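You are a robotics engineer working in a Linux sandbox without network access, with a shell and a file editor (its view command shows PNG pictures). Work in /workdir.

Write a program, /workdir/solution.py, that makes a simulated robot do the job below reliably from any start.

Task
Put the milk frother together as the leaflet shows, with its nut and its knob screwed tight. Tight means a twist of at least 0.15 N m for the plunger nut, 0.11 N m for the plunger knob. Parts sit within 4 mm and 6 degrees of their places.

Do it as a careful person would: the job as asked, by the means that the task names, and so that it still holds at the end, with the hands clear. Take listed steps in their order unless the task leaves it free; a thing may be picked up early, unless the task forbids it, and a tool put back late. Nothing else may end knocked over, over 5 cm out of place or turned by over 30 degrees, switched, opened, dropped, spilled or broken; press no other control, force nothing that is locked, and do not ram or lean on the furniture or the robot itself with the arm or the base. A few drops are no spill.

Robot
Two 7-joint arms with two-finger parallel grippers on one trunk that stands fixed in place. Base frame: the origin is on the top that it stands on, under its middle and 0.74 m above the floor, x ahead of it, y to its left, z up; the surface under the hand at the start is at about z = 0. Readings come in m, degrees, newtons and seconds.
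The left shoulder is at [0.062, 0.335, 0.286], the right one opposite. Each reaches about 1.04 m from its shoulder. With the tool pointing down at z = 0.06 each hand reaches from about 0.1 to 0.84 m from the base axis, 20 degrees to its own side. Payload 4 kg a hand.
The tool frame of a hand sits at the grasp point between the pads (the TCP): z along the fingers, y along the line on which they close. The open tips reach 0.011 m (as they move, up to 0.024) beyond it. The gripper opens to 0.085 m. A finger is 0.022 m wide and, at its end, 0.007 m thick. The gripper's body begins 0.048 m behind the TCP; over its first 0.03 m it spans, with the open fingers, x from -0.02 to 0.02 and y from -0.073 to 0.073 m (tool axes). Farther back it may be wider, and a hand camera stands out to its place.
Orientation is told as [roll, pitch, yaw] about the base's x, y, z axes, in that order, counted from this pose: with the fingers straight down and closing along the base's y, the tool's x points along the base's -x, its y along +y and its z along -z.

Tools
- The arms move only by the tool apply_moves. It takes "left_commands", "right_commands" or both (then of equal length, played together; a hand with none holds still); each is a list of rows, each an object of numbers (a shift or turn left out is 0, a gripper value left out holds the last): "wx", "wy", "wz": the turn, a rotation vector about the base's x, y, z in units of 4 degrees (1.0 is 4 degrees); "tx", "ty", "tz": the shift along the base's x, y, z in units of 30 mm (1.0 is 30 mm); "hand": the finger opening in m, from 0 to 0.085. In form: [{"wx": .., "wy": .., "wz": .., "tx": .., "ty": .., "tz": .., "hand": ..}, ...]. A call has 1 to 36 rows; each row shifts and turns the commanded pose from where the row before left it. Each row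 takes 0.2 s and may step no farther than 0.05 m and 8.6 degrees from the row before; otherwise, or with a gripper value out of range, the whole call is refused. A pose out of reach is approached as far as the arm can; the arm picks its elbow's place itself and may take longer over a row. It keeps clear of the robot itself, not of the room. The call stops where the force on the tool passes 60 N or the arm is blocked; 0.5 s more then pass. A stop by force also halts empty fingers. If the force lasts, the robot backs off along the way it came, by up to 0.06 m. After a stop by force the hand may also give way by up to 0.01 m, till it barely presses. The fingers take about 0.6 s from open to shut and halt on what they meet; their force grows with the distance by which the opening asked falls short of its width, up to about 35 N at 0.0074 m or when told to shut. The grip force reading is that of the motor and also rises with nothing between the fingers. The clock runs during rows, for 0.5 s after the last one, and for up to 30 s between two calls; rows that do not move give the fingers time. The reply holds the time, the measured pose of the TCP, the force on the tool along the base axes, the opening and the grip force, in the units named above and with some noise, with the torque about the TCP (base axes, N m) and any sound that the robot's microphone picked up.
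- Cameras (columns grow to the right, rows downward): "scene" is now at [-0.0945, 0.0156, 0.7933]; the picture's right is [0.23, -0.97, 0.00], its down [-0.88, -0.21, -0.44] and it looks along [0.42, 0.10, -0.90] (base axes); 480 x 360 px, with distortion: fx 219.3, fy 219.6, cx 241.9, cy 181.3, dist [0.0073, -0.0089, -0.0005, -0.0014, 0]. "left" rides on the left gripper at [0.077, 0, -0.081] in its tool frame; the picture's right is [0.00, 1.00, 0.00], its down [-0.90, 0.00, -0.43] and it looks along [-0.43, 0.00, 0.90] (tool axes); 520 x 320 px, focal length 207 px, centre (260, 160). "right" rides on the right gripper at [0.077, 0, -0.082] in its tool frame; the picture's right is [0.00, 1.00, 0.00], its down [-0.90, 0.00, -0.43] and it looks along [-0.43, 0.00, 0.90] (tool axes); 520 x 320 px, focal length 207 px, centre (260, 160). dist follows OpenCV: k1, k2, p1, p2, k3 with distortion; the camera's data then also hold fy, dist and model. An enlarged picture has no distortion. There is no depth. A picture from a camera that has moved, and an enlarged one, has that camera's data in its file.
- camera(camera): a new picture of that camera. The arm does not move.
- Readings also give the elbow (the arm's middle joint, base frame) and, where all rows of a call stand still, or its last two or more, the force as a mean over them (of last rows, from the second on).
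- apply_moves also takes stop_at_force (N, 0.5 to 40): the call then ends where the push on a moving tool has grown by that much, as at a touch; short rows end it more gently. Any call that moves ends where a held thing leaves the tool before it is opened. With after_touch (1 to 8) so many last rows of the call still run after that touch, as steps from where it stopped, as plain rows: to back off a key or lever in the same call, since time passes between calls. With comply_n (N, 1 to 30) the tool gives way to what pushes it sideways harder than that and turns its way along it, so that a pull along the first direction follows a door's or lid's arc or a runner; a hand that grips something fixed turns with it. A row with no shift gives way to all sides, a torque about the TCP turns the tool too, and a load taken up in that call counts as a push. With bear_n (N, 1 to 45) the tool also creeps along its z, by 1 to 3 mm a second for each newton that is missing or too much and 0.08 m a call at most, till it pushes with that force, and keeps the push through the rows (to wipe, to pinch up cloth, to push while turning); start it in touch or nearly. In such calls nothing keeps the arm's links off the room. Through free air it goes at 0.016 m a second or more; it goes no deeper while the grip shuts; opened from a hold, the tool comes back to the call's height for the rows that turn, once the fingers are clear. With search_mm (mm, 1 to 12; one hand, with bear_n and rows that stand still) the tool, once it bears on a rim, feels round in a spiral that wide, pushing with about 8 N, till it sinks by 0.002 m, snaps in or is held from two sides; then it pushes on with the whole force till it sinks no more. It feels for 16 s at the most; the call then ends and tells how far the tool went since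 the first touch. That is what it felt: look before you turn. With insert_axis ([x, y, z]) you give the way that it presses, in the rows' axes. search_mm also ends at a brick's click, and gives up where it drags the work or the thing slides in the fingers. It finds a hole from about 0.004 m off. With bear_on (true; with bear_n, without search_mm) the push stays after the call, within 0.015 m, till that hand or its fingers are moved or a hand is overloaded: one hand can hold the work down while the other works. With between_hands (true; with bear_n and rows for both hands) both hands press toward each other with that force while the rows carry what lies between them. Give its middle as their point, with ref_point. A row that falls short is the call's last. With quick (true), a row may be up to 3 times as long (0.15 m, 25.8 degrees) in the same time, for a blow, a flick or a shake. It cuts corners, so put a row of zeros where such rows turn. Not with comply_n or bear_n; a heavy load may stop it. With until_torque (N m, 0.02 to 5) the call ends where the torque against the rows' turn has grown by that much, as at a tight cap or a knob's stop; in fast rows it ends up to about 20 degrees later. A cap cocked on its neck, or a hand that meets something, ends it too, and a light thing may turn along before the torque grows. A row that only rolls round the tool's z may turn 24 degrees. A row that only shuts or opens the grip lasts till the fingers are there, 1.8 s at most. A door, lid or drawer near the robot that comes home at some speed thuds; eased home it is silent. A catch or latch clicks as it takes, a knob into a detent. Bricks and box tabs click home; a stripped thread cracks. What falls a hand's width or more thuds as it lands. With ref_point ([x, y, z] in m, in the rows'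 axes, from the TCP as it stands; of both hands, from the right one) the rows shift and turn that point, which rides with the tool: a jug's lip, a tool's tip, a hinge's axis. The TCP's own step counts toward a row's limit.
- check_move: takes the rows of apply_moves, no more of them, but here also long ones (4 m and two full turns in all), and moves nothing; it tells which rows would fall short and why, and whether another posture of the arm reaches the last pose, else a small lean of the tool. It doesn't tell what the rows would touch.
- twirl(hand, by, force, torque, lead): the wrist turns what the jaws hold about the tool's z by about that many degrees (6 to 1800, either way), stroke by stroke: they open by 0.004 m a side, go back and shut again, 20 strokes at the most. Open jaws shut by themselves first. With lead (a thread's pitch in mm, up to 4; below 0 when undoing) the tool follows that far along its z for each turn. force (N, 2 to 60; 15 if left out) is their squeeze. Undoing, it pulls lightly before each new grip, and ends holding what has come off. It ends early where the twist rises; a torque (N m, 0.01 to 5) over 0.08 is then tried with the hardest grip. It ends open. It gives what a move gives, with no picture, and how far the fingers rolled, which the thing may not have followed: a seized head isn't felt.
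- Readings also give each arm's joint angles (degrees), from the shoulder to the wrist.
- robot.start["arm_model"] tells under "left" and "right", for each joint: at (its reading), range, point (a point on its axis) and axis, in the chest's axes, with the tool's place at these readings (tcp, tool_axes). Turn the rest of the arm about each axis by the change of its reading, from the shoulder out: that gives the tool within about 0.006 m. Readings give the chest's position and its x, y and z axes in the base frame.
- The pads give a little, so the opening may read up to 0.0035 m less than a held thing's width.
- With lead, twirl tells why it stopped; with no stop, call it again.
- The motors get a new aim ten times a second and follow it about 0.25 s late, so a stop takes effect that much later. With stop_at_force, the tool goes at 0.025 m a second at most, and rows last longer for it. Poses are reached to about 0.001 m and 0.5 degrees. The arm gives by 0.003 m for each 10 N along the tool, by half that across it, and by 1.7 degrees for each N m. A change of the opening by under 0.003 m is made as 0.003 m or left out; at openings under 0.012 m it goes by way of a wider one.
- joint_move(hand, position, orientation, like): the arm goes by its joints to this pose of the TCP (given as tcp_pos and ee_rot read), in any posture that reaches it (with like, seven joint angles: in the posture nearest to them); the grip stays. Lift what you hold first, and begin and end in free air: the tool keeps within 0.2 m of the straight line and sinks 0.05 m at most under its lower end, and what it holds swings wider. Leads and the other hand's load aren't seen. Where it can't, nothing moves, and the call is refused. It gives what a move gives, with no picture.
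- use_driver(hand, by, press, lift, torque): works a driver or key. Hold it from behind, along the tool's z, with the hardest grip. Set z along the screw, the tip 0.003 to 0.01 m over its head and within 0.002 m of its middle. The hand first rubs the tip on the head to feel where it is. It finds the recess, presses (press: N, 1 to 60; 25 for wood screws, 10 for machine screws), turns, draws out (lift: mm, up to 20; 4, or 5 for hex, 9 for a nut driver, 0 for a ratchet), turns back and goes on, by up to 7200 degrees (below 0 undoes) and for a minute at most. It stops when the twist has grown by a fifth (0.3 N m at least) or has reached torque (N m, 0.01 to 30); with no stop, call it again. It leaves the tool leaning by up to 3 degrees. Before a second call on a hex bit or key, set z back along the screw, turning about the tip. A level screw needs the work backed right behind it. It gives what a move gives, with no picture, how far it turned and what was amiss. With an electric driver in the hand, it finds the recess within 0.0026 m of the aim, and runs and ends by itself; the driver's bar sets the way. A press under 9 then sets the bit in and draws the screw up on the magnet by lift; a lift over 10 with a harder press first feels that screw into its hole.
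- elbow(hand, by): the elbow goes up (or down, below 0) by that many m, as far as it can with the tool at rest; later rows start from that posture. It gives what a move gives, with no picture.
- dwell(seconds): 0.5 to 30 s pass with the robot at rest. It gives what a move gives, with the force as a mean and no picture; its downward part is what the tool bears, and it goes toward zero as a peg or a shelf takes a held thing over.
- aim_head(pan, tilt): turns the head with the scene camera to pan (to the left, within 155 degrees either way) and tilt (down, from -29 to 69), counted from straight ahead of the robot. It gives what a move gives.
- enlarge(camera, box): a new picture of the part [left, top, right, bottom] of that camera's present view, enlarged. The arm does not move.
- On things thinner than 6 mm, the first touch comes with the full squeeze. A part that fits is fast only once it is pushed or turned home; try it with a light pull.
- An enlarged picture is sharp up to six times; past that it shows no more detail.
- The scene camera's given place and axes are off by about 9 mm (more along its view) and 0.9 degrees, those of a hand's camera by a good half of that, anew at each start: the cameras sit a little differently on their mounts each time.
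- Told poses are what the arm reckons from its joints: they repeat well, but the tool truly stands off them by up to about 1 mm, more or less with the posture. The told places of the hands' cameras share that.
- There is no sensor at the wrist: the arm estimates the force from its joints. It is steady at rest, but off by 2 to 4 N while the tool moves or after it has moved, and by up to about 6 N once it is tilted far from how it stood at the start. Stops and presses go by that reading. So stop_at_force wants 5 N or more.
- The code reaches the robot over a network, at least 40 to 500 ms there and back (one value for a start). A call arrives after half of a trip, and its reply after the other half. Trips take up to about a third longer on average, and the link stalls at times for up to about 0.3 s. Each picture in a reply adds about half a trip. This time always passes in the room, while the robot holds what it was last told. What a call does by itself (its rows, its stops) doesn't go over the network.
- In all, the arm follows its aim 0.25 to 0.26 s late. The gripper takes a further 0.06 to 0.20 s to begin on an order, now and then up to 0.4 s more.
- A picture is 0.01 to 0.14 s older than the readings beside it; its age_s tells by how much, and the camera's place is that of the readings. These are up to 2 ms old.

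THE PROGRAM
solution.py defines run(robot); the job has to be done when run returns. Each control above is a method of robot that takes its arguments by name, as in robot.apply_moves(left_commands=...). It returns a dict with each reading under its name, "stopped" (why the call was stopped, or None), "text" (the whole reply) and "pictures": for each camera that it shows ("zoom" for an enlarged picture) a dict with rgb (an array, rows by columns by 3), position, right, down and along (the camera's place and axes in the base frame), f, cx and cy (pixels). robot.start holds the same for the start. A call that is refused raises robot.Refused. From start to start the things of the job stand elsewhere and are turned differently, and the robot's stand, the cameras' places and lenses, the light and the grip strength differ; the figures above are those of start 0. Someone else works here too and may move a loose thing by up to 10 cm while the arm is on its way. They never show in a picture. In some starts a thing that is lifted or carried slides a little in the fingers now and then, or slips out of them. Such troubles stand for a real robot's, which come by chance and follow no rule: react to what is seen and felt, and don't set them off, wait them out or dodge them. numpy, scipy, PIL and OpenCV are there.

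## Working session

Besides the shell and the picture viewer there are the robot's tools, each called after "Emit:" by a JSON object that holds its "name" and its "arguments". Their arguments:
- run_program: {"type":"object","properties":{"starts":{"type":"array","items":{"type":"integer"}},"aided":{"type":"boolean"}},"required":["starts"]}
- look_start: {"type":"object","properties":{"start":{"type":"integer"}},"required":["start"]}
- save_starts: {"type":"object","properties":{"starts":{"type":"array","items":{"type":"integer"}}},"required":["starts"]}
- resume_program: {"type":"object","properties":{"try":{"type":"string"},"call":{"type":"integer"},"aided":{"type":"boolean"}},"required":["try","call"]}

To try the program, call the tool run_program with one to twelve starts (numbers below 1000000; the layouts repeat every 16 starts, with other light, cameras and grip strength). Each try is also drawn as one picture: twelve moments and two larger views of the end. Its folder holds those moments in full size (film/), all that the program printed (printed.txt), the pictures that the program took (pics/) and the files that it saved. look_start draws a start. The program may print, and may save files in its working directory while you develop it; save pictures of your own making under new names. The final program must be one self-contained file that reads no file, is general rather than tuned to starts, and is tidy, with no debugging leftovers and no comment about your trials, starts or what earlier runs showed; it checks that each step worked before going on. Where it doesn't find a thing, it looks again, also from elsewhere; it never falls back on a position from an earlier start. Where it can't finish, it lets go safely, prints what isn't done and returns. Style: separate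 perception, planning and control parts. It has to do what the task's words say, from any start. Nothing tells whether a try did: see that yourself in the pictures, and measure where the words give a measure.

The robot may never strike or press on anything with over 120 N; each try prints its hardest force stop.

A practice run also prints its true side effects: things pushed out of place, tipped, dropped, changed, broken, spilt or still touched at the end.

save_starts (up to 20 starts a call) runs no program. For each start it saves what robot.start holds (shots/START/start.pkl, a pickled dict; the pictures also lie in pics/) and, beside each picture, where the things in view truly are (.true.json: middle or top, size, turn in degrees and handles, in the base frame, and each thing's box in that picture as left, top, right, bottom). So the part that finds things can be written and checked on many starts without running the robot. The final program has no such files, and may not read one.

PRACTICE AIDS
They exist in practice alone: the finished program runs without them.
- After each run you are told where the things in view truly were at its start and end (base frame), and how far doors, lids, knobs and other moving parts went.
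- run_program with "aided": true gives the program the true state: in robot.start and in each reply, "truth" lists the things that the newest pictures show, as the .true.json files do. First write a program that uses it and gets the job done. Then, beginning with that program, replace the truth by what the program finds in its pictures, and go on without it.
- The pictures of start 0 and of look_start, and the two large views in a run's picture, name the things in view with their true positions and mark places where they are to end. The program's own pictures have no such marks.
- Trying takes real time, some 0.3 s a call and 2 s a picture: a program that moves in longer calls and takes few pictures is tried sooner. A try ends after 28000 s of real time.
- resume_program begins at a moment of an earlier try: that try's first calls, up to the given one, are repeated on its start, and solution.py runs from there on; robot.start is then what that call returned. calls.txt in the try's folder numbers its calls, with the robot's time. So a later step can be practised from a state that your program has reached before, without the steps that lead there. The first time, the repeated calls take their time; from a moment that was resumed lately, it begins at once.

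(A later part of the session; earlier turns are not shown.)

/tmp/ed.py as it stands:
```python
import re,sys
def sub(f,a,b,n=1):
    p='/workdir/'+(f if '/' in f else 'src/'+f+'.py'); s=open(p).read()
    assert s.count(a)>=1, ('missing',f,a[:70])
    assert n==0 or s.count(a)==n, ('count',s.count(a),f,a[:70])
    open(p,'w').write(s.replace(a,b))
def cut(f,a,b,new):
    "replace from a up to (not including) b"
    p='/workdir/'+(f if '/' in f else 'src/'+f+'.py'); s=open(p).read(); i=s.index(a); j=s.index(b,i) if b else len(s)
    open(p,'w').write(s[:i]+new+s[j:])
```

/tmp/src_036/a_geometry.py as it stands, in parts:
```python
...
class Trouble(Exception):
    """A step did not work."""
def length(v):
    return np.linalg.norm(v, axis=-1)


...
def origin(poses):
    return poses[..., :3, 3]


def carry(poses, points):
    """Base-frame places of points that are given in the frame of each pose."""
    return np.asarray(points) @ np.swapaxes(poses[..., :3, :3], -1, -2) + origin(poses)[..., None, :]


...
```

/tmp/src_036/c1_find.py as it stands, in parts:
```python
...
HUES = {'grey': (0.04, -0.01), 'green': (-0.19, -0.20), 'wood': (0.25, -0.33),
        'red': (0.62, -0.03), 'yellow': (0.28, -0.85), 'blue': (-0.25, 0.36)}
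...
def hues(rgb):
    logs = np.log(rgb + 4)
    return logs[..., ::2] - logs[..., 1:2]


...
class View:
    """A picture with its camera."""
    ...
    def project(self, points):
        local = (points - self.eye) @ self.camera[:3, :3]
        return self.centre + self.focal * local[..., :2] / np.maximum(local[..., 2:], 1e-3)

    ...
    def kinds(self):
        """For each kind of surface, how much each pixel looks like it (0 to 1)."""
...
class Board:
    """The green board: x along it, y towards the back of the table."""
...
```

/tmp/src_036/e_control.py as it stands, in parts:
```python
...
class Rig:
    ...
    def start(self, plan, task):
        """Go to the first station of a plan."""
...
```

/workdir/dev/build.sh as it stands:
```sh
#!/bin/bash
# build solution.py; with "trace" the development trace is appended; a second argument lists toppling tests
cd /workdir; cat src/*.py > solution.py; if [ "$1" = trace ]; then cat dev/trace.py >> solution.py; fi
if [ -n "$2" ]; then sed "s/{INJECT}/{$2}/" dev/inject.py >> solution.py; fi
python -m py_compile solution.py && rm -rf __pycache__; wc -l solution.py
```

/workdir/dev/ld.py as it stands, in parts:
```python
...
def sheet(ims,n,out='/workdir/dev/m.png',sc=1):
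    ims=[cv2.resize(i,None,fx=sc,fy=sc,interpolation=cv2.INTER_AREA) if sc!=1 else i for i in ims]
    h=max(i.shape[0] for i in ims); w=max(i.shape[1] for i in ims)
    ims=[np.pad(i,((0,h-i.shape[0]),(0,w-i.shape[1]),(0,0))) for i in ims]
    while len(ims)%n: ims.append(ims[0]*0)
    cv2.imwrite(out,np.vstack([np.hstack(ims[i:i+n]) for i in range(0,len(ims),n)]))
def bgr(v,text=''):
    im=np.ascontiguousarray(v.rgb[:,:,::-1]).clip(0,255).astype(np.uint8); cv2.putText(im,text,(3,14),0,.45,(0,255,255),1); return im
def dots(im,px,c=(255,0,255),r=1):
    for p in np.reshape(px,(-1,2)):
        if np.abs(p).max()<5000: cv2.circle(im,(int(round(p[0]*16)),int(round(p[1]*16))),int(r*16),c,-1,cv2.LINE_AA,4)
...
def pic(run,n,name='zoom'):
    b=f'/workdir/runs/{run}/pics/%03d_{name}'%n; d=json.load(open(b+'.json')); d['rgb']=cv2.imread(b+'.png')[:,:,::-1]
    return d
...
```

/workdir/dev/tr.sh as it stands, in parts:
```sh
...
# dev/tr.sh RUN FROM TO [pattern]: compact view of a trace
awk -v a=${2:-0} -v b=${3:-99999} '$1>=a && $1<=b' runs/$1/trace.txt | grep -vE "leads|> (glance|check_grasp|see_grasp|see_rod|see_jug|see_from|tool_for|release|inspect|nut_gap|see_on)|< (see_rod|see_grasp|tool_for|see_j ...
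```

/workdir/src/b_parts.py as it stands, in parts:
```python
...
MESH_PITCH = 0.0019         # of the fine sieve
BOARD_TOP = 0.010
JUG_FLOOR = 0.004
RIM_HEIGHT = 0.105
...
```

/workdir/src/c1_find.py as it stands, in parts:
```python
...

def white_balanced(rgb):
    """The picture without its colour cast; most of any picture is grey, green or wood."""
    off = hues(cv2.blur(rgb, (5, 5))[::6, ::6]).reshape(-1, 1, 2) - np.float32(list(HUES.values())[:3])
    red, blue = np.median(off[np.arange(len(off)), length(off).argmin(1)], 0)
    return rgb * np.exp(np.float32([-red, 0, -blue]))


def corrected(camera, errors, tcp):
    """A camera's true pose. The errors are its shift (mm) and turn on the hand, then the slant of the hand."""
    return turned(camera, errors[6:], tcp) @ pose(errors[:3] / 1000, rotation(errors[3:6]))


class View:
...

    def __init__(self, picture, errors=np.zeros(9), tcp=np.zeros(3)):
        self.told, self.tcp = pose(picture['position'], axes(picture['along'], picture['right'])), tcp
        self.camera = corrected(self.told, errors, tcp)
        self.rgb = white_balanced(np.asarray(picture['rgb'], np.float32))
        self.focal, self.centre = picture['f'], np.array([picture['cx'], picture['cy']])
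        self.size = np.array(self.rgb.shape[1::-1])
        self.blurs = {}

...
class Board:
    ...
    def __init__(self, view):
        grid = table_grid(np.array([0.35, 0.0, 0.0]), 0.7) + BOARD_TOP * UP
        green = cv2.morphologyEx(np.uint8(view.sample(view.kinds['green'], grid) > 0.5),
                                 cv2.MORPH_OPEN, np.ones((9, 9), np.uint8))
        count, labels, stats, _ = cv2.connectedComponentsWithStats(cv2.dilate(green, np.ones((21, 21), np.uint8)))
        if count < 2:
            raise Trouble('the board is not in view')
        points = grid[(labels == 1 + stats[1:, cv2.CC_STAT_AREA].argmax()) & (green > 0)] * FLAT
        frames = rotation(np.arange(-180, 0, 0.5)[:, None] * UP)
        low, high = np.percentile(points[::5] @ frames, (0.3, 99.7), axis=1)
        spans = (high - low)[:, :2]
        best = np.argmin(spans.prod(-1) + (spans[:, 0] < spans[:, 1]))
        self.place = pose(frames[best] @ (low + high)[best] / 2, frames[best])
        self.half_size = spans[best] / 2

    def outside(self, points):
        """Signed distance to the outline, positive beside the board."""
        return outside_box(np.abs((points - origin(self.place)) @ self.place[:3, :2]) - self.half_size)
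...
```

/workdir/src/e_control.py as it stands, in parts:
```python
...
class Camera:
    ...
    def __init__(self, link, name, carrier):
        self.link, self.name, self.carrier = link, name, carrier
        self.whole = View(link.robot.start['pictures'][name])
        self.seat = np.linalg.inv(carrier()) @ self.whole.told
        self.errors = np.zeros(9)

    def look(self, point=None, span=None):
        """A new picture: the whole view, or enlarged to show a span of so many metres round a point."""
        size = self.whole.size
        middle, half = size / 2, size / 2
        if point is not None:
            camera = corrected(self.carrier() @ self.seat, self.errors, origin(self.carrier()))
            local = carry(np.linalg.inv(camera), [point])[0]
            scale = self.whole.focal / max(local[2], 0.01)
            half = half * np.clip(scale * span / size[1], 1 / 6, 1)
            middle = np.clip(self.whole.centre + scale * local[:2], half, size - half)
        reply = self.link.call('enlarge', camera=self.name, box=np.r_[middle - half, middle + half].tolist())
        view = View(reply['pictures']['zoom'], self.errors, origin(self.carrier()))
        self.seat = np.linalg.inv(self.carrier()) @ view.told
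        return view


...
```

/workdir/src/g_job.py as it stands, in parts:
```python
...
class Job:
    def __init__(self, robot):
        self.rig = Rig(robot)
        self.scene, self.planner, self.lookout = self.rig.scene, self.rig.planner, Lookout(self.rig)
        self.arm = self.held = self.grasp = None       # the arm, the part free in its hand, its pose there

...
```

```bash
cd /workdir && grep -E "calibrated|lying|> take|touch right|touch left|stopped|truth coarse|rim|standing|held" runs/038_start308/trace.txt | sed -E 's/ +/ /g; s/stopped in row ([0-9]+) .*as the tool got/row \1 force/' | cut -c1-200 | head -70
```

```text
 1 1.0 * truth coarse sieve [0.483, 0.243, 0.016] -135.0 [0.068, 0.068, 0.011]
 12 20.2 rim [318.8 152.1 105. ] share 0.96 r 0.0414 truth centre [0.329, 0.135, 0.063] yaw -135.0
 14 22.3 rim [320. 151.3 105. ] share 0.00 r 0.0432 truth centre [0.329, 0.135, 0.063] yaw -135.0
 16 26.1 rim [307.4 150. 105. ] share 0.00 r 0.0427 truth centre [0.329, 0.135, 0.063] yaw -135.0
 18 28.1 rim [315.9 153. 105. ] share 0.88 r 0.0425 truth centre [0.329, 0.135, 0.063] yaw -135.0
 20 31.8 rim [311.6 143.9 105. ] share 0.00 r 0.0429 truth centre [0.329, 0.135, 0.063] yaw -135.0
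 22 34.0 rim [313.2 144.5 105. ] share 0.97 r 0.0412 truth centre [0.329, 0.135, 0.063] yaw -135.0
 22 34.0 calibrated [315.4 147.4 105. ] share 0.92 errors [-1.385, -7.068, 13.022, 0.266, -0.437, 0.264, -0.25, 0.15, 0.0] truth centre [0.329, 0.135, 0.063] yaw -135.0
 29 50.3 rim [318.1 155. 105. ] share 0.00 r 0.0427 truth centre [0.329, 0.135, 0.063] yaw -135.0
 31 52.4 rim [316.3 153. 105. ] share 0.00 r 0.0457 truth centre [0.329, 0.135, 0.063] yaw -135.0
 33 56.2 rim [315.2 157.1 105. ] share 0.00 r 0.0449 truth centre [0.329, 0.135, 0.063] yaw -135.0
 35 58.3 rim [307.1 144.5 105. ] share 0.00 r 0.0448 truth centre [0.329, 0.135, 0.063] yaw -135.0
 37 62.0 rim [314.3 145.7 105. ] share 0.00 r 0.0457 truth centre [0.329, 0.135, 0.063] yaw -135.0
 39 64.1 rim [312.6 143.3 105. ] share 0.00 r 0.0427 truth centre [0.329, 0.135, 0.063] yaw -135.0
 39 64.1 calibrated [315.1 149.3 105. ] share 0.93 errors [1.091, -3.845, 24.468, -0.276, -0.036, -0.309, 0.078, 0.068, 0.0] truth centre [0.329, 0.135, 0.063] yaw -135.0
 51 87.0 lying plunger [419.3 176.5 0. ] tilt 0.0 score 0.72 truth centre [0.419, 0.179, 0.085] yaw -135.0
 58 102.2 lying plunger [419.3 179.6 0. ] tilt 0.0 score 0.79 truth centre [0.419, 0.179, 0.085] yaw -135.0
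 58 102.2 > take right plunger [419.3 179.6 0. ] tilt 0.0 array(3, 4, 4)
 62 110.2 . touch right 0.003 -> False | at [419.3 179. 145.1] tilt 179.6 open 0.0264 grip 0.1 F [ 0.4 -1.3 0. ] Tz 0.05 q [56. 50. 2. 58. -2. 71. 66.]
 65 115.2 held plunger [419.9 179.1 164.7] tilt 0.6 in tool [ -0.3 0. 144.8] tilt 179.6 moved [0.2 0.1 0.5] score 0.70 truth centre [0.42, 0.179, 0.249] yaw -135.0
 67 119.3 rim [315. 149.3 105. ] share 1.00 r 0.0391 truth centre [0.329, 0.135, 0.063] yaw -135.0
 68 119.3 held plunger [342.9 59.4 160.4] tilt 0.2 in tool [ -0.5 0.7 143.9] tilt 179.6 moved [0.4 0.6 1. ] score 0.63 truth centre [0.343, 0.058, 0.244] yaw -90.0
 72 130.0 . touch right 0.005 -> False | at [315.5 147.9 154.6] tilt 179.3 open 0.0053 grip 34.4 F [ 0.5 -1.7 -0.5] Tz 0.2 q [ 62. 39. 0. 79. -1. 62. 103.]
 73 132.1 ! stopped: row 7 force | z 0.1495 F [-0.5, -2.9, 1.2] []
 73 132.1 . touch right [315. 148.1 141.9] tilt 179.6 -> True | at [315.5 148. 149.5] tilt 179.8 open 0.0053 grip 34.2 F [-0.5 -2.9 1.2] Tz 0.18 q [ 62. 39. -0. 80. -0. 61. 103.]
 76 135.3 standing rod end [315.7 148.7 4. ] moved [ 0.7 -0.5 0. ] score 0.74 truth centre [0.316, 0.148, 0.089] yaw -90.0
 81 144.7 lying coarse sieve [482.8 246.4 0. ] tilt 0.0 score 0.76 truth centre [0.483, 0.243, 0.016] yaw -135.0
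 88 167.0 lying coarse sieve [482. 241.7 -0. ] tilt 0.0 score 0.69 truth centre [0.483, 0.243, 0.016] yaw -135.0
 88 167.0 > take left coarse sieve [482. 241.7 -0. ] tilt 0.0 array(3, 4, 4)
 92 175.8 ! stopped: row 5 force | z 0.0357 F [-0.7, -1.0, 2.6] []
 92 175.8 . touch left 0.003 -> True | at [481.9 241.6 35.7] tilt 179.9 open 0.0399 grip 0.1 F [-0.7 -1. 2.6] Tz 0.05 q [ 10. 39. -2. 109. 3. 32. 121.]
 93 177.1 ! stopped: row 3 force | z 0.0357 F [-0.6, -0.3, 0.6] []
 93 177.1 . touch left 0.003 -> True | at [482.2 241.6 35.7] tilt 179.9 open 0.0399 grip 0.0 F [-0.6 -0.3 0.6] Tz 0.04 q [ 10. 39. -2. 109. 3. 32. 121.]
 103 194.6 lying coarse sieve [486.9 243.2 0. ] tilt 0.0 score 0.67 truth centre [0.483, 0.242, 0.016] yaw -135.0
 110 210.7 lying coarse sieve [482. 241.6 -0. ] tilt 0.0 score 0.68 truth centre [0.483, 0.242, 0.016] yaw -135.0
 110 210.7 > take left coarse sieve [482. 241.6 -0. ] tilt 0.0 array(3, 4, 4)
 114 219.9 ! stopped: row 5 force | z 0.0378 F [1.1, 0.0, 3.5] []
 114 219.9 . touch left 0.003 -> True | at [479.2 235.6 37.8] tilt 160.1 open 0.0399 grip 0.2 F [1.1 0. 3.5] Tz -0.11 q [ 40. 41. 19. 114. 18. 26. 79.]
 115 221.2 ! stopped: row 3 force | z 0.0378 F [2.5, 0.9, 3.5] []
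 115 221.2 . touch left 0.003 -> True | at [479.1 235.4 37.8] tilt 160.1 open 0.0399 grip 0.0 F [2.5 0.9 3.5] Tz -0.04 q [ 40. 41. 19. 114. 18. 26. 79.]
 125 239.7 lying coarse sieve [487.5 243.6 -0. ] tilt 0.0 score 0.67 truth centre [0.483, 0.243, 0.016] yaw -135.0
 132 255.3 lying coarse sieve [482.8 242. 0. ] tilt 0.0 score 0.69 truth centre [0.483, 0.243, 0.016] yaw -135.0
 132 255.3 > take left coarse sieve [482.8 242. 0. ] tilt 0.0 array(3, 4, 4)
 136 264.5 ! stopped: row 5 force | z 0.0358 F [0.3, -2.0, 0.6] []
 136 264.5 . touch left 0.003 -> True | at [482.6 241.6 35.8] tilt 179.8 open 0.0399 grip 0.0 F [ 0.3 -2. 0.6] Tz 0.03 q [ 6. 40. -8. 109. 10. 32. 143.]
 137 265.8 ! stopped: row 3 force | z 0.0358 F [0.3, 0.4, 2.5] []
 137 265.8 . touch left 0.003 -> True | at [483. 241.7 35.8] tilt 179.8 open 0.0399 grip 0.1 F [0.3 0.4 2.5] Tz -0.1 q [ 6. 40. -8. 109. 11. 32. 143.]
 147 283.0 lying coarse sieve [488.1 243.4 0. ] tilt 0.0 score 0.68 truth centre [0.484, 0.243, 0.016] yaw -136.0
 154 298.6 lying coarse sieve [482.8 242. 0. ] tilt 0.0 score 0.69 truth centre [0.484, 0.243, 0.016] yaw -136.0
 154 298.6 > take left coarse sieve [482.8 242. 0. ] tilt 0.0 array(3, 4, 4)
 158 307.8 ! stopped: row 5 force | z 0.0357 F [0.4, -1.5, 2.2] []
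 158 307.8 . touch left 0.003 -> True | at [483.1 242.1 35.7] tilt 179.8 open 0.0399 grip 0.5 F [ 0.4 -1.5 2.2] Tz -0.05 q [ 8. 39. -6. 109. 7. 32. 132.]
 159 309.1 ! stopped: row 3 force | z 0.0358 F [1.0, 0.0, 1.5] []
 159 309.1 . touch left 0.003 -> True | at [483.5 242. 35.8] tilt 179.9 open 0.0399 grip 0.1 F [1. 0. 1.5] Tz -0.15 q [ 8. 39. -6. 109. 7. 32. 132.]
 169 326.2 lying coarse sieve [488.3 243.5 0. ] tilt 0.0 score 0.67 truth centre [0.484, 0.243, 0.016] yaw -135.0
 176 341.7 lying coarse sieve [483.1 242.1 0. ] tilt 0.0 score 0.68 truth centre [0.484, 0.243, 0.016] yaw -135.0
 176 341.7 > take left coarse sieve [483.1 242.1 0. ] tilt 0.0 array(3, 4, 4)
 180 350.8 ! stopped: row 5 force | z 0.0380 F [0.8, 0.7, 1.6] []
 180 350.8 . touch left 0.003 -> True | at [479. 237. 38.] tilt 160.1 open 0.0399 grip 0.1 F [0.8 0.7 1.6] Tz -0.16 q [ 39. 39. 18. 119. 27. 18. 85.]
 181 352.0 ! stopped: row 2 force | z 0.0378 F [-0.6, -0.4, 2.3] []
 181 352.0 . touch left 0.003 -> True | at [478.7 237.6 37.8] tilt 159.9 open 0.0399 grip 0.0 F [-0.6 -0.4 2.3] Tz -0.19 q [ 39. 39. 18. 119. 27. 18. 84.]
 191 370.3 lying coarse sieve [488.3 244.3 0. ] tilt 0.0 score 0.68 truth centre [0.484, 0.244, 0.016] yaw -135.0
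 198 385.9 lying coarse sieve [483.3 242.7 0. ] tilt 0.0 score 0.68 truth centre [0.484, 0.244, 0.016] yaw -135.0
 204 398.9 lying coarse sieve [484.5 245.7 0. ] tilt 0.0 score 0.68 truth centre [0.484, 0.244, 0.016] yaw -135.0
 204 398.9 > take left coarse sieve [484.5 245.7 0. ] tilt 0.0 array(3, 4, 4)
 208 407.8 ! stopped: row 5 force | z 0.0382 F [-0.2, -0.1, 2.9] []
 208 407.8 . touch left 0.003 -> True | at [484.6 239.2 38.2] tilt 159.9 open 0.0399 grip 0.0 F [-0.2 -0.1 2.9] Tz -0.07 q [ 28. 44. 4. 102. 23. 44. 48.]
 209 409.1 ! stopped: row 3 force | z 0.0381 F [-0.8, 0.1, 2.1] []
 209 409.1 . touch left 0.003 -> True | at [484.8 239.1 38.1] tilt 159.9 open 0.0399 grip 0.7 F [-0.8 0.1 2.1] Tz -0.13 q [ 28. 44. 4. 102. 23. 44. 48.]
 219 432.9 lying coarse sieve [486.3 248. 0. ] tilt 0.0 score 0.76 truth centre [0.484, 0.244, 0.016] yaw -135.0
```

```bash
cd /workdir && sed -n 13,32p runs/038_start308/trace.txt | cut -c1-330; cat > /tmp/v2.py <<'E'
exec(open('/workdir/dev/ld.py').read())
v=View(pic('038_start308',3)); b=Board(v); print(origin(b.place),b.place[:2,0],b.half_size)
im=bgr(v); c=carry(b.place,[(x*b.half_size[0],y*b.half_size[1],.01) for x in np.linspace(-1,1,21) for y in (-1,1)]+[(x*b.half_size[0],y*b.half_size[1],.01) for y in np.linspace(-1,1,11) for x in (-1,1)])
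dots(im,v.project(c))
g=cv2.cvtColor(np.uint8(v.kinds['green']*255),cv2.COLOR_GRAY2BGR)
raw=cv2.imread('/workdir/runs/038_start308/pics/003_zoom.png')
sheet([raw,im,g],3)
E
python3 /tmp/v2.py
```

```text
   1    1.0     . go left [391.  378.3 360. ] tilt 179.8 -> None | at [391.4 378.2 360.2] tilt 179.8 open 0.0852 grip 0.1 F [ 0.3 -1.2  0.4] Tz -0.17 q [106. -36.  71.  95.  35.  97. 145.]
   2    2.2     . go right [375.3 -28.6 360. ] tilt 180.0 -> None | at [375.3 -28.3 360.1] tilt 180.0 open 0.0852 grip 0.1 F [ 1.5 -0.5  0. ] Tz 0.03 q [ 43.  17.  -1.  76.   0.  86. 136.]
   2    2.2     > survey
   3    2.2       > glance . [390.7 288.    0. ] 0.45
   4    2.2         > see_toppled . array(315, 315, 3)
   4    2.2         < see_toppled -> False cpu 1.5
   4    2.2            leads {'jug': [(0.46, [322, 163]), (0.17, [232, 41])], 'plunger': [(0.05, [448, 217])], 'coarse sieve': [(1.0, [492, 261]), (0.13, [490, 287])], 'spacer': [(0.99, [372, 315])], 'fine sieve': [(0.94, [446, 345]), (0.11, [430, 367])], 'nut': [(0.51, [414, 129]), (0.44, [310, 49])], 'lid': [(0.9, [274, 45]), 
   4    2.2       > glance . [581.6 478.9   0. ] 0.45
   5    2.2         > see_toppled . array(315, 315, 3)
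   5    2.2         < see_toppled -> False cpu 1.5
   5    2.2            leads {'jug': [(0.46, [322, 163]), (0.17, [232, 41])], 'plunger': [(0.05, [449, 218])], 'coarse sieve': [(0.99, [493, 262]), (0.5, [492, 261])], 'spacer': [(0.99, [373, 316]), (0.5, [372, 315])], 'fine sieve': [(0.98, [447, 344]), (0.47, [446, 345])], 'nut': [(0.51, [414, 129]), (0.44, [310, 49])], 'lid': 
   5    2.2       > glance . [199.7  97.1   0. ] 0.45
   6    2.2         > see_toppled . array(315, 315, 3)
   6    2.2         < see_toppled -> False cpu 1.5
   6    2.2            leads {'jug': [(0.46, [323, 162]), (0.23, [322, 163])], 'plunger': [(0.05, [449, 218])], 'coarse sieve': [(0.99, [493, 262]), (0.5, [492, 261])], 'spacer': [(0.99, [373, 316]), (0.5, [373, 316])], 'fine sieve': [(0.98, [447, 344]), (0.47, [446, 345])], 'nut': [(0.44, [267, 14]), (0.44, [307, 56])], 'lid': 
   6    2.2     > calibrate left
   6    2.2       < rest right array(1598, 4) -> Plan(right 4 [ 30.  -6.   0. 102.   0.  84. 150.]) cpu 0.2
   6    2.2       start make room Plan(right 4 [ 30.  -6.   0. 102.   0.  84. 150.])
   7   13.6       . swing right [ 293.8 -195.   360. ] tilt 180.0 -> None | at [ 294.  -195.5  360. ] tilt 179.9 open 0.0852 grip 0.1 F [-0.6 -0.9  0.1] Tz 0.02 q [ 33.  -6.   3. 102.   0.  84. 150.]
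   7   13.6       start look at the jug Plan(left 6 [148. -47.  71. 103.  44.  95.  84.])
[0.3907 0.288  0.    ] [-0.7071 -0.7071] [0.0829 0.0603]
```

View /workdir/dev/m.png

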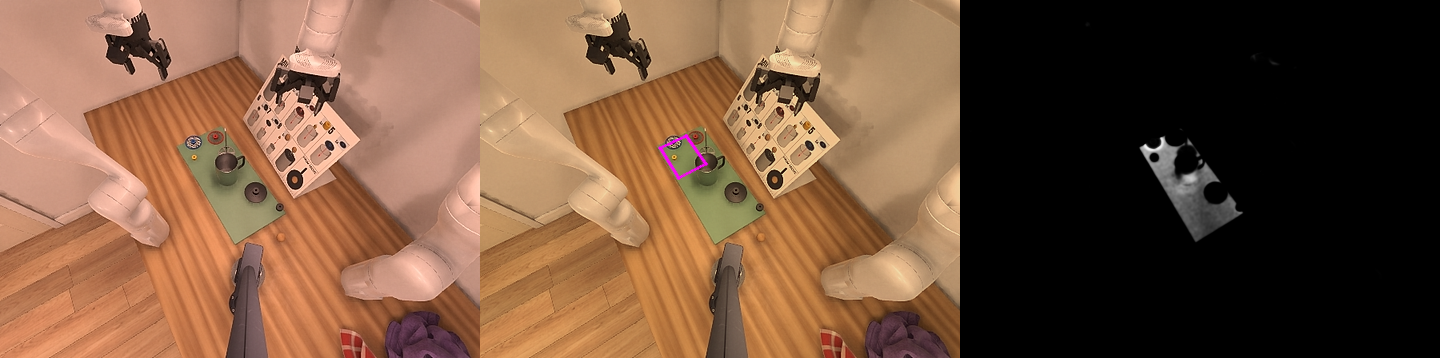

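Emit:
{"name": "save_starts", "arguments": {"starts": [1000,1001,1002,1003,1004,1005,1006,1007,1008,1009,1010,1011,1012,1013,1014,1015,1016,1017,1018,1019]}}

```text
shots/1000: start.pkl, pics/000_scene.true.json, pics/000_right.true.json, pics/000_left.true.json
shots/1001: start.pkl, pics/000_scene.true.json, pics/000_right.true.json, pics/000_left.true.json
shots/1002: start.pkl, pics/000_scene.true.json, pics/000_right.true.json, pics/000_left.true.json
shots/1003: start.pkl, pics/000_scene.true.json, pics/000_right.true.json, pics/000_left.true.json
shots/1004: start.pkl, pics/000_scene.true.json, pics/000_right.true.json, pics/000_left.true.json
shots/1005: start.pkl, pics/000_scene.true.json, pics/000_right.true.json, pics/000_left.true.json
shots/1006: start.pkl, pics/000_scene.true.json, pics/000_right.true.json, pics/000_left.true.json
shots/1007: start.pkl, pics/000_scene.true.json, pics/000_right.true.json, pics/000_left.true.json
shots/1008: start.pkl, pics/000_scene.true.json, pics/000_right.true.json, pics/000_left.true.json
shots/1009: start.pkl, pics/000_scene.true.json, pics/000_right.true.json, pics/000_left.true.json
shots/1010: start.pkl, pics/000_scene.true.json, pics/000_right.true.json, pics/000_left.true.json
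shots/1011: start.pkl, pics/000_scene.true.json, pics/000_right.true.json, pics/000_left.true.json
shots/1012: start.pkl, pics/000_scene.true.json, pics/000_right.true.json, pics/000_left.true.json
shots/1013: start.pkl, pics/000_scene.true.json, pics/000_right.true.json, pics/000_left.true.json
shots/1014: start.pkl, pics/000_scene.true.json, pics/000_right.true.json, pics/000_left.true.json
shots/1015: start.pkl, pics/000_scene.true.json, pics/000_right.true.json, pics/000_left.true.json
shots/1016: start.pkl, pics/000_scene.true.json, pics/000_right.true.json, pics/000_left.true.json
shots/1017: start.pkl, pics/000_scene.true.json, pics/000_right.true.json, pics/000_left.true.json
shots/1018: start.pkl, pics/000_scene.true.json, pics/000_right.true.json, pics/000_left.true.json
shots/1019: start.pkl, pics/000_scene.true.json, pics/000_right.true.json, pics/000_left.true.json
```

```bash
cd /workdir; ls shots | wc -l; ls shots/1000 shots/1000/pics; cat > /tmp/t5.py <<'E'
exec(open('/workdir/dev/ld.py').read())
import os
C=np.float32(list(HUES.values())[:3])
def one(rgb,prior=np.zeros(2)):
    off=hues(cv2.blur(rgb,(5,5))[::6,::6]).reshape(-1,1,2)-C-prior
    return prior+np.median(off[np.arange(len(off)),length(off).argmin(1)],0)
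G=np.stack(np.meshgrid(np.arange(-.4,.41,.02),np.arange(-.4,.41,.02)),-1).reshape(-1,2)
def glob_(rgb):
    h=hues(cv2.blur(rgb,(5,5))[::8,::8]).reshape(-1,2)
    d=np.min([cdist(G,h-c) for c in C],0)
    return G[np.argmax(np.exp(-(d/.06)**2/2).mean(1))]
if __name__=='__main__':
    S={}
    for f in sorted(glob.glob('/workdir/runs/*/pics/000_scene.png')): S[int(f.split('start')[1].split('/')[0])]=os.path.dirname(f)
    for f in sorted(glob.glob('/workdir/shots/*/pics/000_scene.png')): S[int(f.split('/')[3])]=os.path.dirname(f)
    print(len(S)); R=[]
    for k,d in sorted(S.items()):
        row=[]
        for cam in('scene','left','right'):
            rgb=np.float32(cv2.imread(f'{d}/000_{cam}.png')[:,:,::-1]); a=one(rgb); g=one(rgb,glob_(rgb)); row.append((a,g))
        R.append(row)
        if max(length(a-g) for a,g in row)>.05: print(k,[(a.round(2).tolist(),g.round(2).tolist()) for a,g in row])
    R=np.array(R); print(np.percentile(R[:,:,1],(0,2,16,50,84,98,100),axis=0).round(2).reshape(7,-1)); print(np.corrcoef(R[:,:,1].reshape(-1,6).T).round(2))
E
python3 /tmp/t5.py 2>&1 | sed -E 's/([0-9]\.[0-9]{2})[0-9]+/\1/g'
```

```text
56
shots/1000:
pics
start.pkl

shots/1000/pics:
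000_left.json
000_left.png
000_left.true.json
000_right.json
000_right.png
000_right.true.json
000_scene.json
000_scene.png
000_scene.true.json
144
308 [([0.06, 0.16], [0.24, -0.13]), ([0.05, -0.02], [0.05, -0.02]), ([-0.02, 0.01], [-0.02, 0.01])]
[[-0.06 -0.13 -0.19 -0.12 -0.07 -0.11]
 [-0.04 -0.08 -0.04 -0.1  -0.04 -0.1 ]
 [-0.01 -0.05 -0.01 -0.06 -0.01 -0.06]
 [ 0.02 -0.03  0.02 -0.03  0.02 -0.04]
 [ 0.04  0.    0.05 -0.    0.05 -0.01]
 [ 0.08  0.04  0.1   0.05  0.08  0.05]
 [ 0.24  0.06  0.13  0.07  0.14  0.06]]
[[ 1.   -0.67  0.24 -0.19  0.13 -0.09]
 [-0.67  1.   -0.14  0.56 -0.2   0.54]
 [ 0.24 -0.14  1.   -0.65  0.25 -0.16]
 [-0.19  0.56 -0.65  1.   -0.26  0.57]
 [ 0.13 -0.2   0.25 -0.26  1.   -0.66]
 [-0.09  0.54 -0.16  0.57 -0.66  1.  ]]
```

```bash
cd /workdir && cat > /tmp/t6.py <<'E'
src=open('/tmp/t5.py').read().split("if __name__")[0]; exec(src)
rows=[]
for d in sorted(glob.glob('/workdir/runs/03[2-8]*/pics')):
    if not os.path.exists(d+'/000_scene.png'): continue
    cs={}
    for cam in('scene','left','right'):
        rgb=np.float32(cv2.imread(f'{d}/000_{cam}.png')[:,:,::-1]); cs[cam]=one(rgb,glob_(rgb))
    rows.append((max(length(c-[.02,-.03]) for c in cs.values()),d,cs))
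rows.sort(key=lambda r:-r[0])
print(open(rows[0][1]+'/003_zoom.json').read()[:600])
for _,d,cs in rows[:5]:
    print(d,{k:v.round(2).tolist() for k,v in cs.items()})
    out=[]
    for f in sorted(glob.glob(d+'/*_zoom.png'))[:45]:
        j=json.load(open(f[:-3]+'json')); rgb=np.float32(cv2.imread(f)[:,:,::-1])
        cam='s' if j['position'][2]>.7 else 'h'
        out.append('%s%d,%d'%(cam,*(100*one(rgb,cs['scene'] if cam=='s' else np.zeros(2))).round()))
    print(' '.join(out))
E
python3 /tmp/t6.py 2>&1 | sed -E 's/([0-9]\.[0-9]{2})[0-9]+/\1/g'
```

```text
{"position": [-0.09, 0.01, 0.79], "right": [0.22, -0.97, 0.0], "down": [-0.86, -0.19, -0.46], "along": [0.45, 0.10, -0.88], "f": 232.5, "cx": 240.6, "cy": 180.1, "age_s": 0.04}
/workdir/runs/038_start308/pics {'scene': [0.24, -0.13], 'left': [0.05, -0.02], 'right': [-0.02, 0.01]}
s24,-13 s24,-15 s25,-15 s23,-12 h4,-1 h3,0 h3,-1 h3,1 h3,0 h3,0 h3,1 h3,-1 h-3,3 h-3,4 h-3,3 h-3,3 h-3,3 h-3,2 h-3,3 h-2,0 s24,-15 s25,-15 s23,-12 h3,0 h3,0 h3,0 h-3,2 h-3,3 h-2,3 h-4,2 h-2,2 h-3,3 h-3,2 h-3,3 h4,-2 h3,-1 h-2,1 h-4,1 h4,-2 h3,-1 h-2,1 h-4,1 h4,-2 h3,-1 h-2,1
/workdir/runs/037_start308/pics {'scene': [0.24, -0.13], 'left': [0.05, -0.02], 'right': [-0.02, 0.01]}
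s24,-13 s24,-15 s25,-15 s23,-12 h3,0 s24,-15 s25,-15 s23,-12 h3,1 h3,0 h3,1 h3,0 h3,0 h3,1 h4,-2 h-3,3 h-3,4 h-3,3 h-3,3 h-3,3 h-3,2 h-3,3 h-2,0 s24,-15 s25,-15 s23,-12 h4,0 h3,0 h3,0 h5,0 h4,0 h3,1 h4,0 h4,0 h3,0 h4,0 h3,0 h-2,1 h-4,1 h3,1 h3,1 h-2,1 h-4,1 h4,-1 h3,-1
/workdir/runs/036_start134/pics {'scene': [-0.03, -0.03], 'left': [0.13, -0.12], 'right': [0.03, -0.06]}
s-3,-3 s-3,-2 s-3,-3 s-3,-1 h12,-11 h12,-11 h12,-11 h11,-11 h12,-11 h11,-10 h12,-10 h11,-9 h2,-4 h2,-4 h2,-4 h1,-5 h1,-4 h3,-5 h3,-4 h3,-7 h12,-11 h12,-10 h12,-10 h12,-10 h11,-10 h13,-10 h13,-11 h12,-10 h12,-5 h12,-10 h13,-10 h10,-4 h13,-5 h12,-9 s-3,-2 s-2,-3 s-3,-1 h13,-11 h14,-10 h11,-8 h11,-10 h12,12 h11,-9 h12,-10 h12,-6
/workdir/runs/037_start304/pics {'scene': [0.1, -0.13], 'left': [0.03, -0.08], 'right': [0.01, -0.08]}
s11,-13 s10,-14 s11,-15 s9,-12 h0,-6 h-1,-6 h-1,-6 h1,-6 h1,-6 h-1,-7 h-1,-6 h3,-8 h-1,-5 h-2,-5 h-1,-5 h-2,-6 h-2,-5 h-2,-6 h-3,-6 h1,-7 h1,-6 h0,-6 h1,-6 h1,-7 h-1,-5 h2,-6 h2,-7 h1,-7 h3,-7 h1,-6 h-1,-7 h3,-7 h2,-6 h2,-6 h2,-5 h6,-5 h2,-5 h3,-7 h3,-7 h1,-9 h2,-9 h1,-10 h-1,-6 h-5,-6 h-1,-8
/workdir/runs/032_start44/pics {'scene': [-0.04, 0.05], 'left': [-0.04, 0.05], 'right': [-0.01, 0.03]}
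s-4,5 s-5,4 s-4,4 s-6,6 h-6,6 h-6,6 h-5,6 h-5,4 h-6,6 h-5,5 h-1,4 h-2,4 h-2,4 h-3,4 h-2,3 h-1,3 h-5,5 h-5,5 h-3,4 h-5,4 h-6,6 h-4,4 h-5,6 h-5,6 h-5,6 h-5,7 h-6,7 h-3,6 h-5,6 h-5,4 h-3,6 h-2,5 h-4,5 h-2,5 h-4,5 h2,1 h-2,3 h5,2 h0,1 h4,2 h-1,3 h-6,7 h-7,8 h-6,5 h-6,6
```

```bash
cd /workdir && cat > /tmp/e3.py <<'E'
exec(open('/tmp/ed.py').read())
cut('c1_find',"def white_balanced","def corrected",'''def off_colour(rgb):
    """How far the pixels are from being grey, green and wood, as most of any picture is."""
    return hues(cv2.blur(rgb, (5, 5))[::6, ::6]).reshape(-1, 1, 2) - np.float32(list(HUES.values())[:3])


def colour_cast(picture):
    """The cast of a camera, from a wide picture."""
    off = off_colour(np.asarray(picture['rgb'], np.float32))[::3]
    casts = np.mgrid[-0.4:0.41:0.02, -0.4:0.41:0.02].reshape(2, -1).T
    misses = cdist(casts, off.reshape(-1, 2)).reshape(len(casts), -1, 3).min(-1)
    return casts[np.argmax(np.exp(-(misses / 0.06) ** 2 / 2).mean(1) - 0.3 * length(casts))]


def white_balanced(rgb, cast):
    """The picture without its own colour cast, which is near that of its camera."""
    off = off_colour(rgb)
    red, blue = np.median(off[np.arange(len(off)), length(off - cast).argmin(1)], 0)
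    return rgb * np.exp(np.float32([-red, 0, -blue]))


''')
sub('c1_find',"def __init__(self, picture, errors=np.zeros(9), tcp=np.zeros(3)):","def __init__(self, picture, errors=np.zeros(9), tcp=np.zeros(3), cast=np.zeros(2)):")
sub('c1_find',"white_balanced(np.asarray(picture['rgb'], np.float32))","white_balanced(np.asarray(picture['rgb'], np.float32), cast)")
sub('e_control',"""        self.whole = View(link.robot.start['pictures'][name])
""","""        picture = link.robot.start['pictures'][name]
        self.whole, self.cast = View(picture), colour_cast(picture)
""")
sub('e_control',"self.errors, origin(self.carrier()))\n        self.seat","self.errors, origin(self.carrier()), self.cast)\n        self.seat")
E
python3 /tmp/e3.py; grep -n "View(" src/*.py dev/trace.py; cat > /tmp/t7.py <<'E'
src=open('/tmp/t5.py').read().split("if __name__")[0]; exec(src)
S={}
for f in sorted(glob.glob('/workdir/shots/*/pics/000_scene.png')): S[int(f.split('/')[3])]=(os.path.dirname(f),'000_scene')
for f in sorted(glob.glob('/workdir/runs/03*/pics/000_scene.png')):
    d=os.path.dirname(f); z=sorted(glob.glob(d+'/*_zoom.png'))
    if z: S[int(f.split('start')[1].split('/')[0])]=(d,os.path.basename(z[0])[:-4])
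def load(d,n):
    p=json.load(open(f'{d}/{n}.json')); p['rgb']=cv2.imread(f'{d}/{n}.png')[:,:,::-1]; return p
H=[];t=time.time()
for k,(d,n) in sorted(S.items()):
    c=colour_cast(load(d,'000_scene'))
    try: b=Board(View(load(d,n),cast=c)); H.append(b.half_size)
    except Trouble as e: print(k,e); continue
    if np.abs(b.half_size-[.23,.105]).max()>.012: print(k,k%16,n,c.round(2),b.half_size.round(3))
print(len(H),np.percentile(H,(0,5,50,95,100),axis=0).round(3),(time.time()-t)/len(H))
# casts imposed on pictures
rng=np.random.default_rng(0); E=[]
for k,(d,n) in sorted(S.items())[::2]:
    for cam in('scene','left','right'):
        p=load(d,'000_'+cam); rgb=np.float32(p['rgb']); c0=one(rgb,colour_cast(p))
        c=np.array([1,-.7])*rng.uniform(-.28,.28)+rng.normal(0,.04,2)
        p['rgb']=np.clip(rgb*np.exp([c[0]-c0[0],0,c[1]-c0[1]]),0,255); e=length(colour_cast(p)-c); E.append(e)
        if e>.07: print('cast',k,cam,c.round(2),colour_cast(p).round(2))
print(len(E),np.percentile(E,(50,90,99)).round(3))
E
python3 /tmp/t7.py
```

```text
src/e_control.py:33:        self.whole, self.cast = View(picture), colour_cast(picture)
src/e_control.py:48:        view = View(reply['pictures']['zoom'], self.errors, origin(self.carrier()), self.cast)
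84 4 003_zoom [-0.02  0.  ] [0.218 0.101]
116 [[0.218 0.1  ]
 [0.219 0.101]
 [0.227 0.104]
 [0.232 0.106]
 [0.234 0.107]] 0.6721826010736925
174 [0.011 0.019 0.03 ]
```

```bash
cd /workdir && cat > /tmp/e4.py <<'E'
exec(open('/tmp/ed.py').read())
sub('c1_find',"""        self.half_size = spans[best] / 2
""","""        self.half_size = spans[best] / 2
        if (spans[best] < 0.8 * BOARD_SIZE).any():
            raise Trouble('the board is not wholly in view')
""")
sub('b_parts',"BOARD_TOP = 0.010\n","BOARD_SIZE = np.array([0.46, 0.21])\nBOARD_TOP = 0.010\n")
E
python3 /tmp/e4.py; cat dev/inject.py; dev/build.sh trace; python3 dev/plan_test.py 4 | tail -1
```

```text
# ---- development only: parts are toppled on purpose, to practise the recovery
import os as _os, re as _re
_m = _re.search(r'start(\d+)', _os.getcwd())
_INJECT = {INJECT}.get(int(_m.group(1)) if _m else -1)
_pick, _grasps = Job.pick, grasps


def _topple(self, name, sides):
    global grasps, _INJECT
    what, lean, tilt, stop = _INJECT
    _INJECT = None

    def only(part, place, floor):
        t, l, s = _grasps(part, place, floor)
        return t[l == lean], l[l == lean], s[l == lean]
    grasps = only
    arm, plan = self.approach(name, sides)
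    grasps = _grasps
    self.take(arm, name, self.scene.things[name], plan.stations)
    part, tool = self.held, np.linalg.inv(self.grasp)
    spots = self.planner.free_spots(0.18)[:12] + 0.03 * UP * (name == COARSE)
    frames = rotation(np.array([tilt])[:, None] * (unit(np.cross(UP, tool[:3, 2])) if lean else tool[:3, 1] * [[1], [-1]]))
    places = pose(spots[:, None] - lowest(part, frames[..., 2])[:, None] * UP, frames)
    tools = spun_round(places @ tool, origin(places), 20)
    plan = self.planner.cheapest([arm.side], [raised(tools, name), tools, raised(backed(tools, READY), name)], 0,
                                 held_balls(part, self.grasp), (name,))
    self.rig.begin(plan, 'topple it')
    arm.go(shifted(plan.stations[1], 0.004 * UP), step=0.015)
    arm.grip(0.085)
    arm.go(backed(arm.pose, 0.07), plan.stations[2])
    _S['stop'] = stop
    raise Trouble('toppled on purpose')


def _injected_pick(self, name, sides):
    if _INJECT and _INJECT[0] == name and (name != LOADED or 'tight' in _S):
        _topple(self, name, sides)
    return _pick(self, name, sides)


Job.pick = _injected_pick
_attempt, _tight = Job.attempt, Job.turn_nut_tight


def _noted_tight(self, *a):
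    _tight(self, *a)
    _S['tight'] = True


Job.turn_nut_tight = _noted_tight
_let_go = Job.let_go


def _counted_let_go(self):
    _let_go(self)
    if _S.get('stop') == 'pictures':
        self.lookout.scan()
        t = _S['truth']['plunger']['centre']
        for k in range(4):
            arm = self.lookout.visit(np.array(t) * FLAT + 0.06 * heading(90.0 * k), (0.33, 0.24, 0.24, 0.2)[k])
            if arm:
                arm.camera.look(np.array(t), 0.2)
        raise RuntimeError('enough')


Job.let_go = _counted_let_go
_attempt = Job.attempt


def _stopping_attempt(self, task, step):
    done = _attempt(self, task, step)
    if _S.get('stop') == 'step':
        raise RuntimeError('enough')
    return done


Job.attempt = _stopping_attempt
2394 solution.py
     | plunge l 2/1 | lid l 1/1 | (down 44) | knob l 2/7 cpu 21 t 130 MB 247
```

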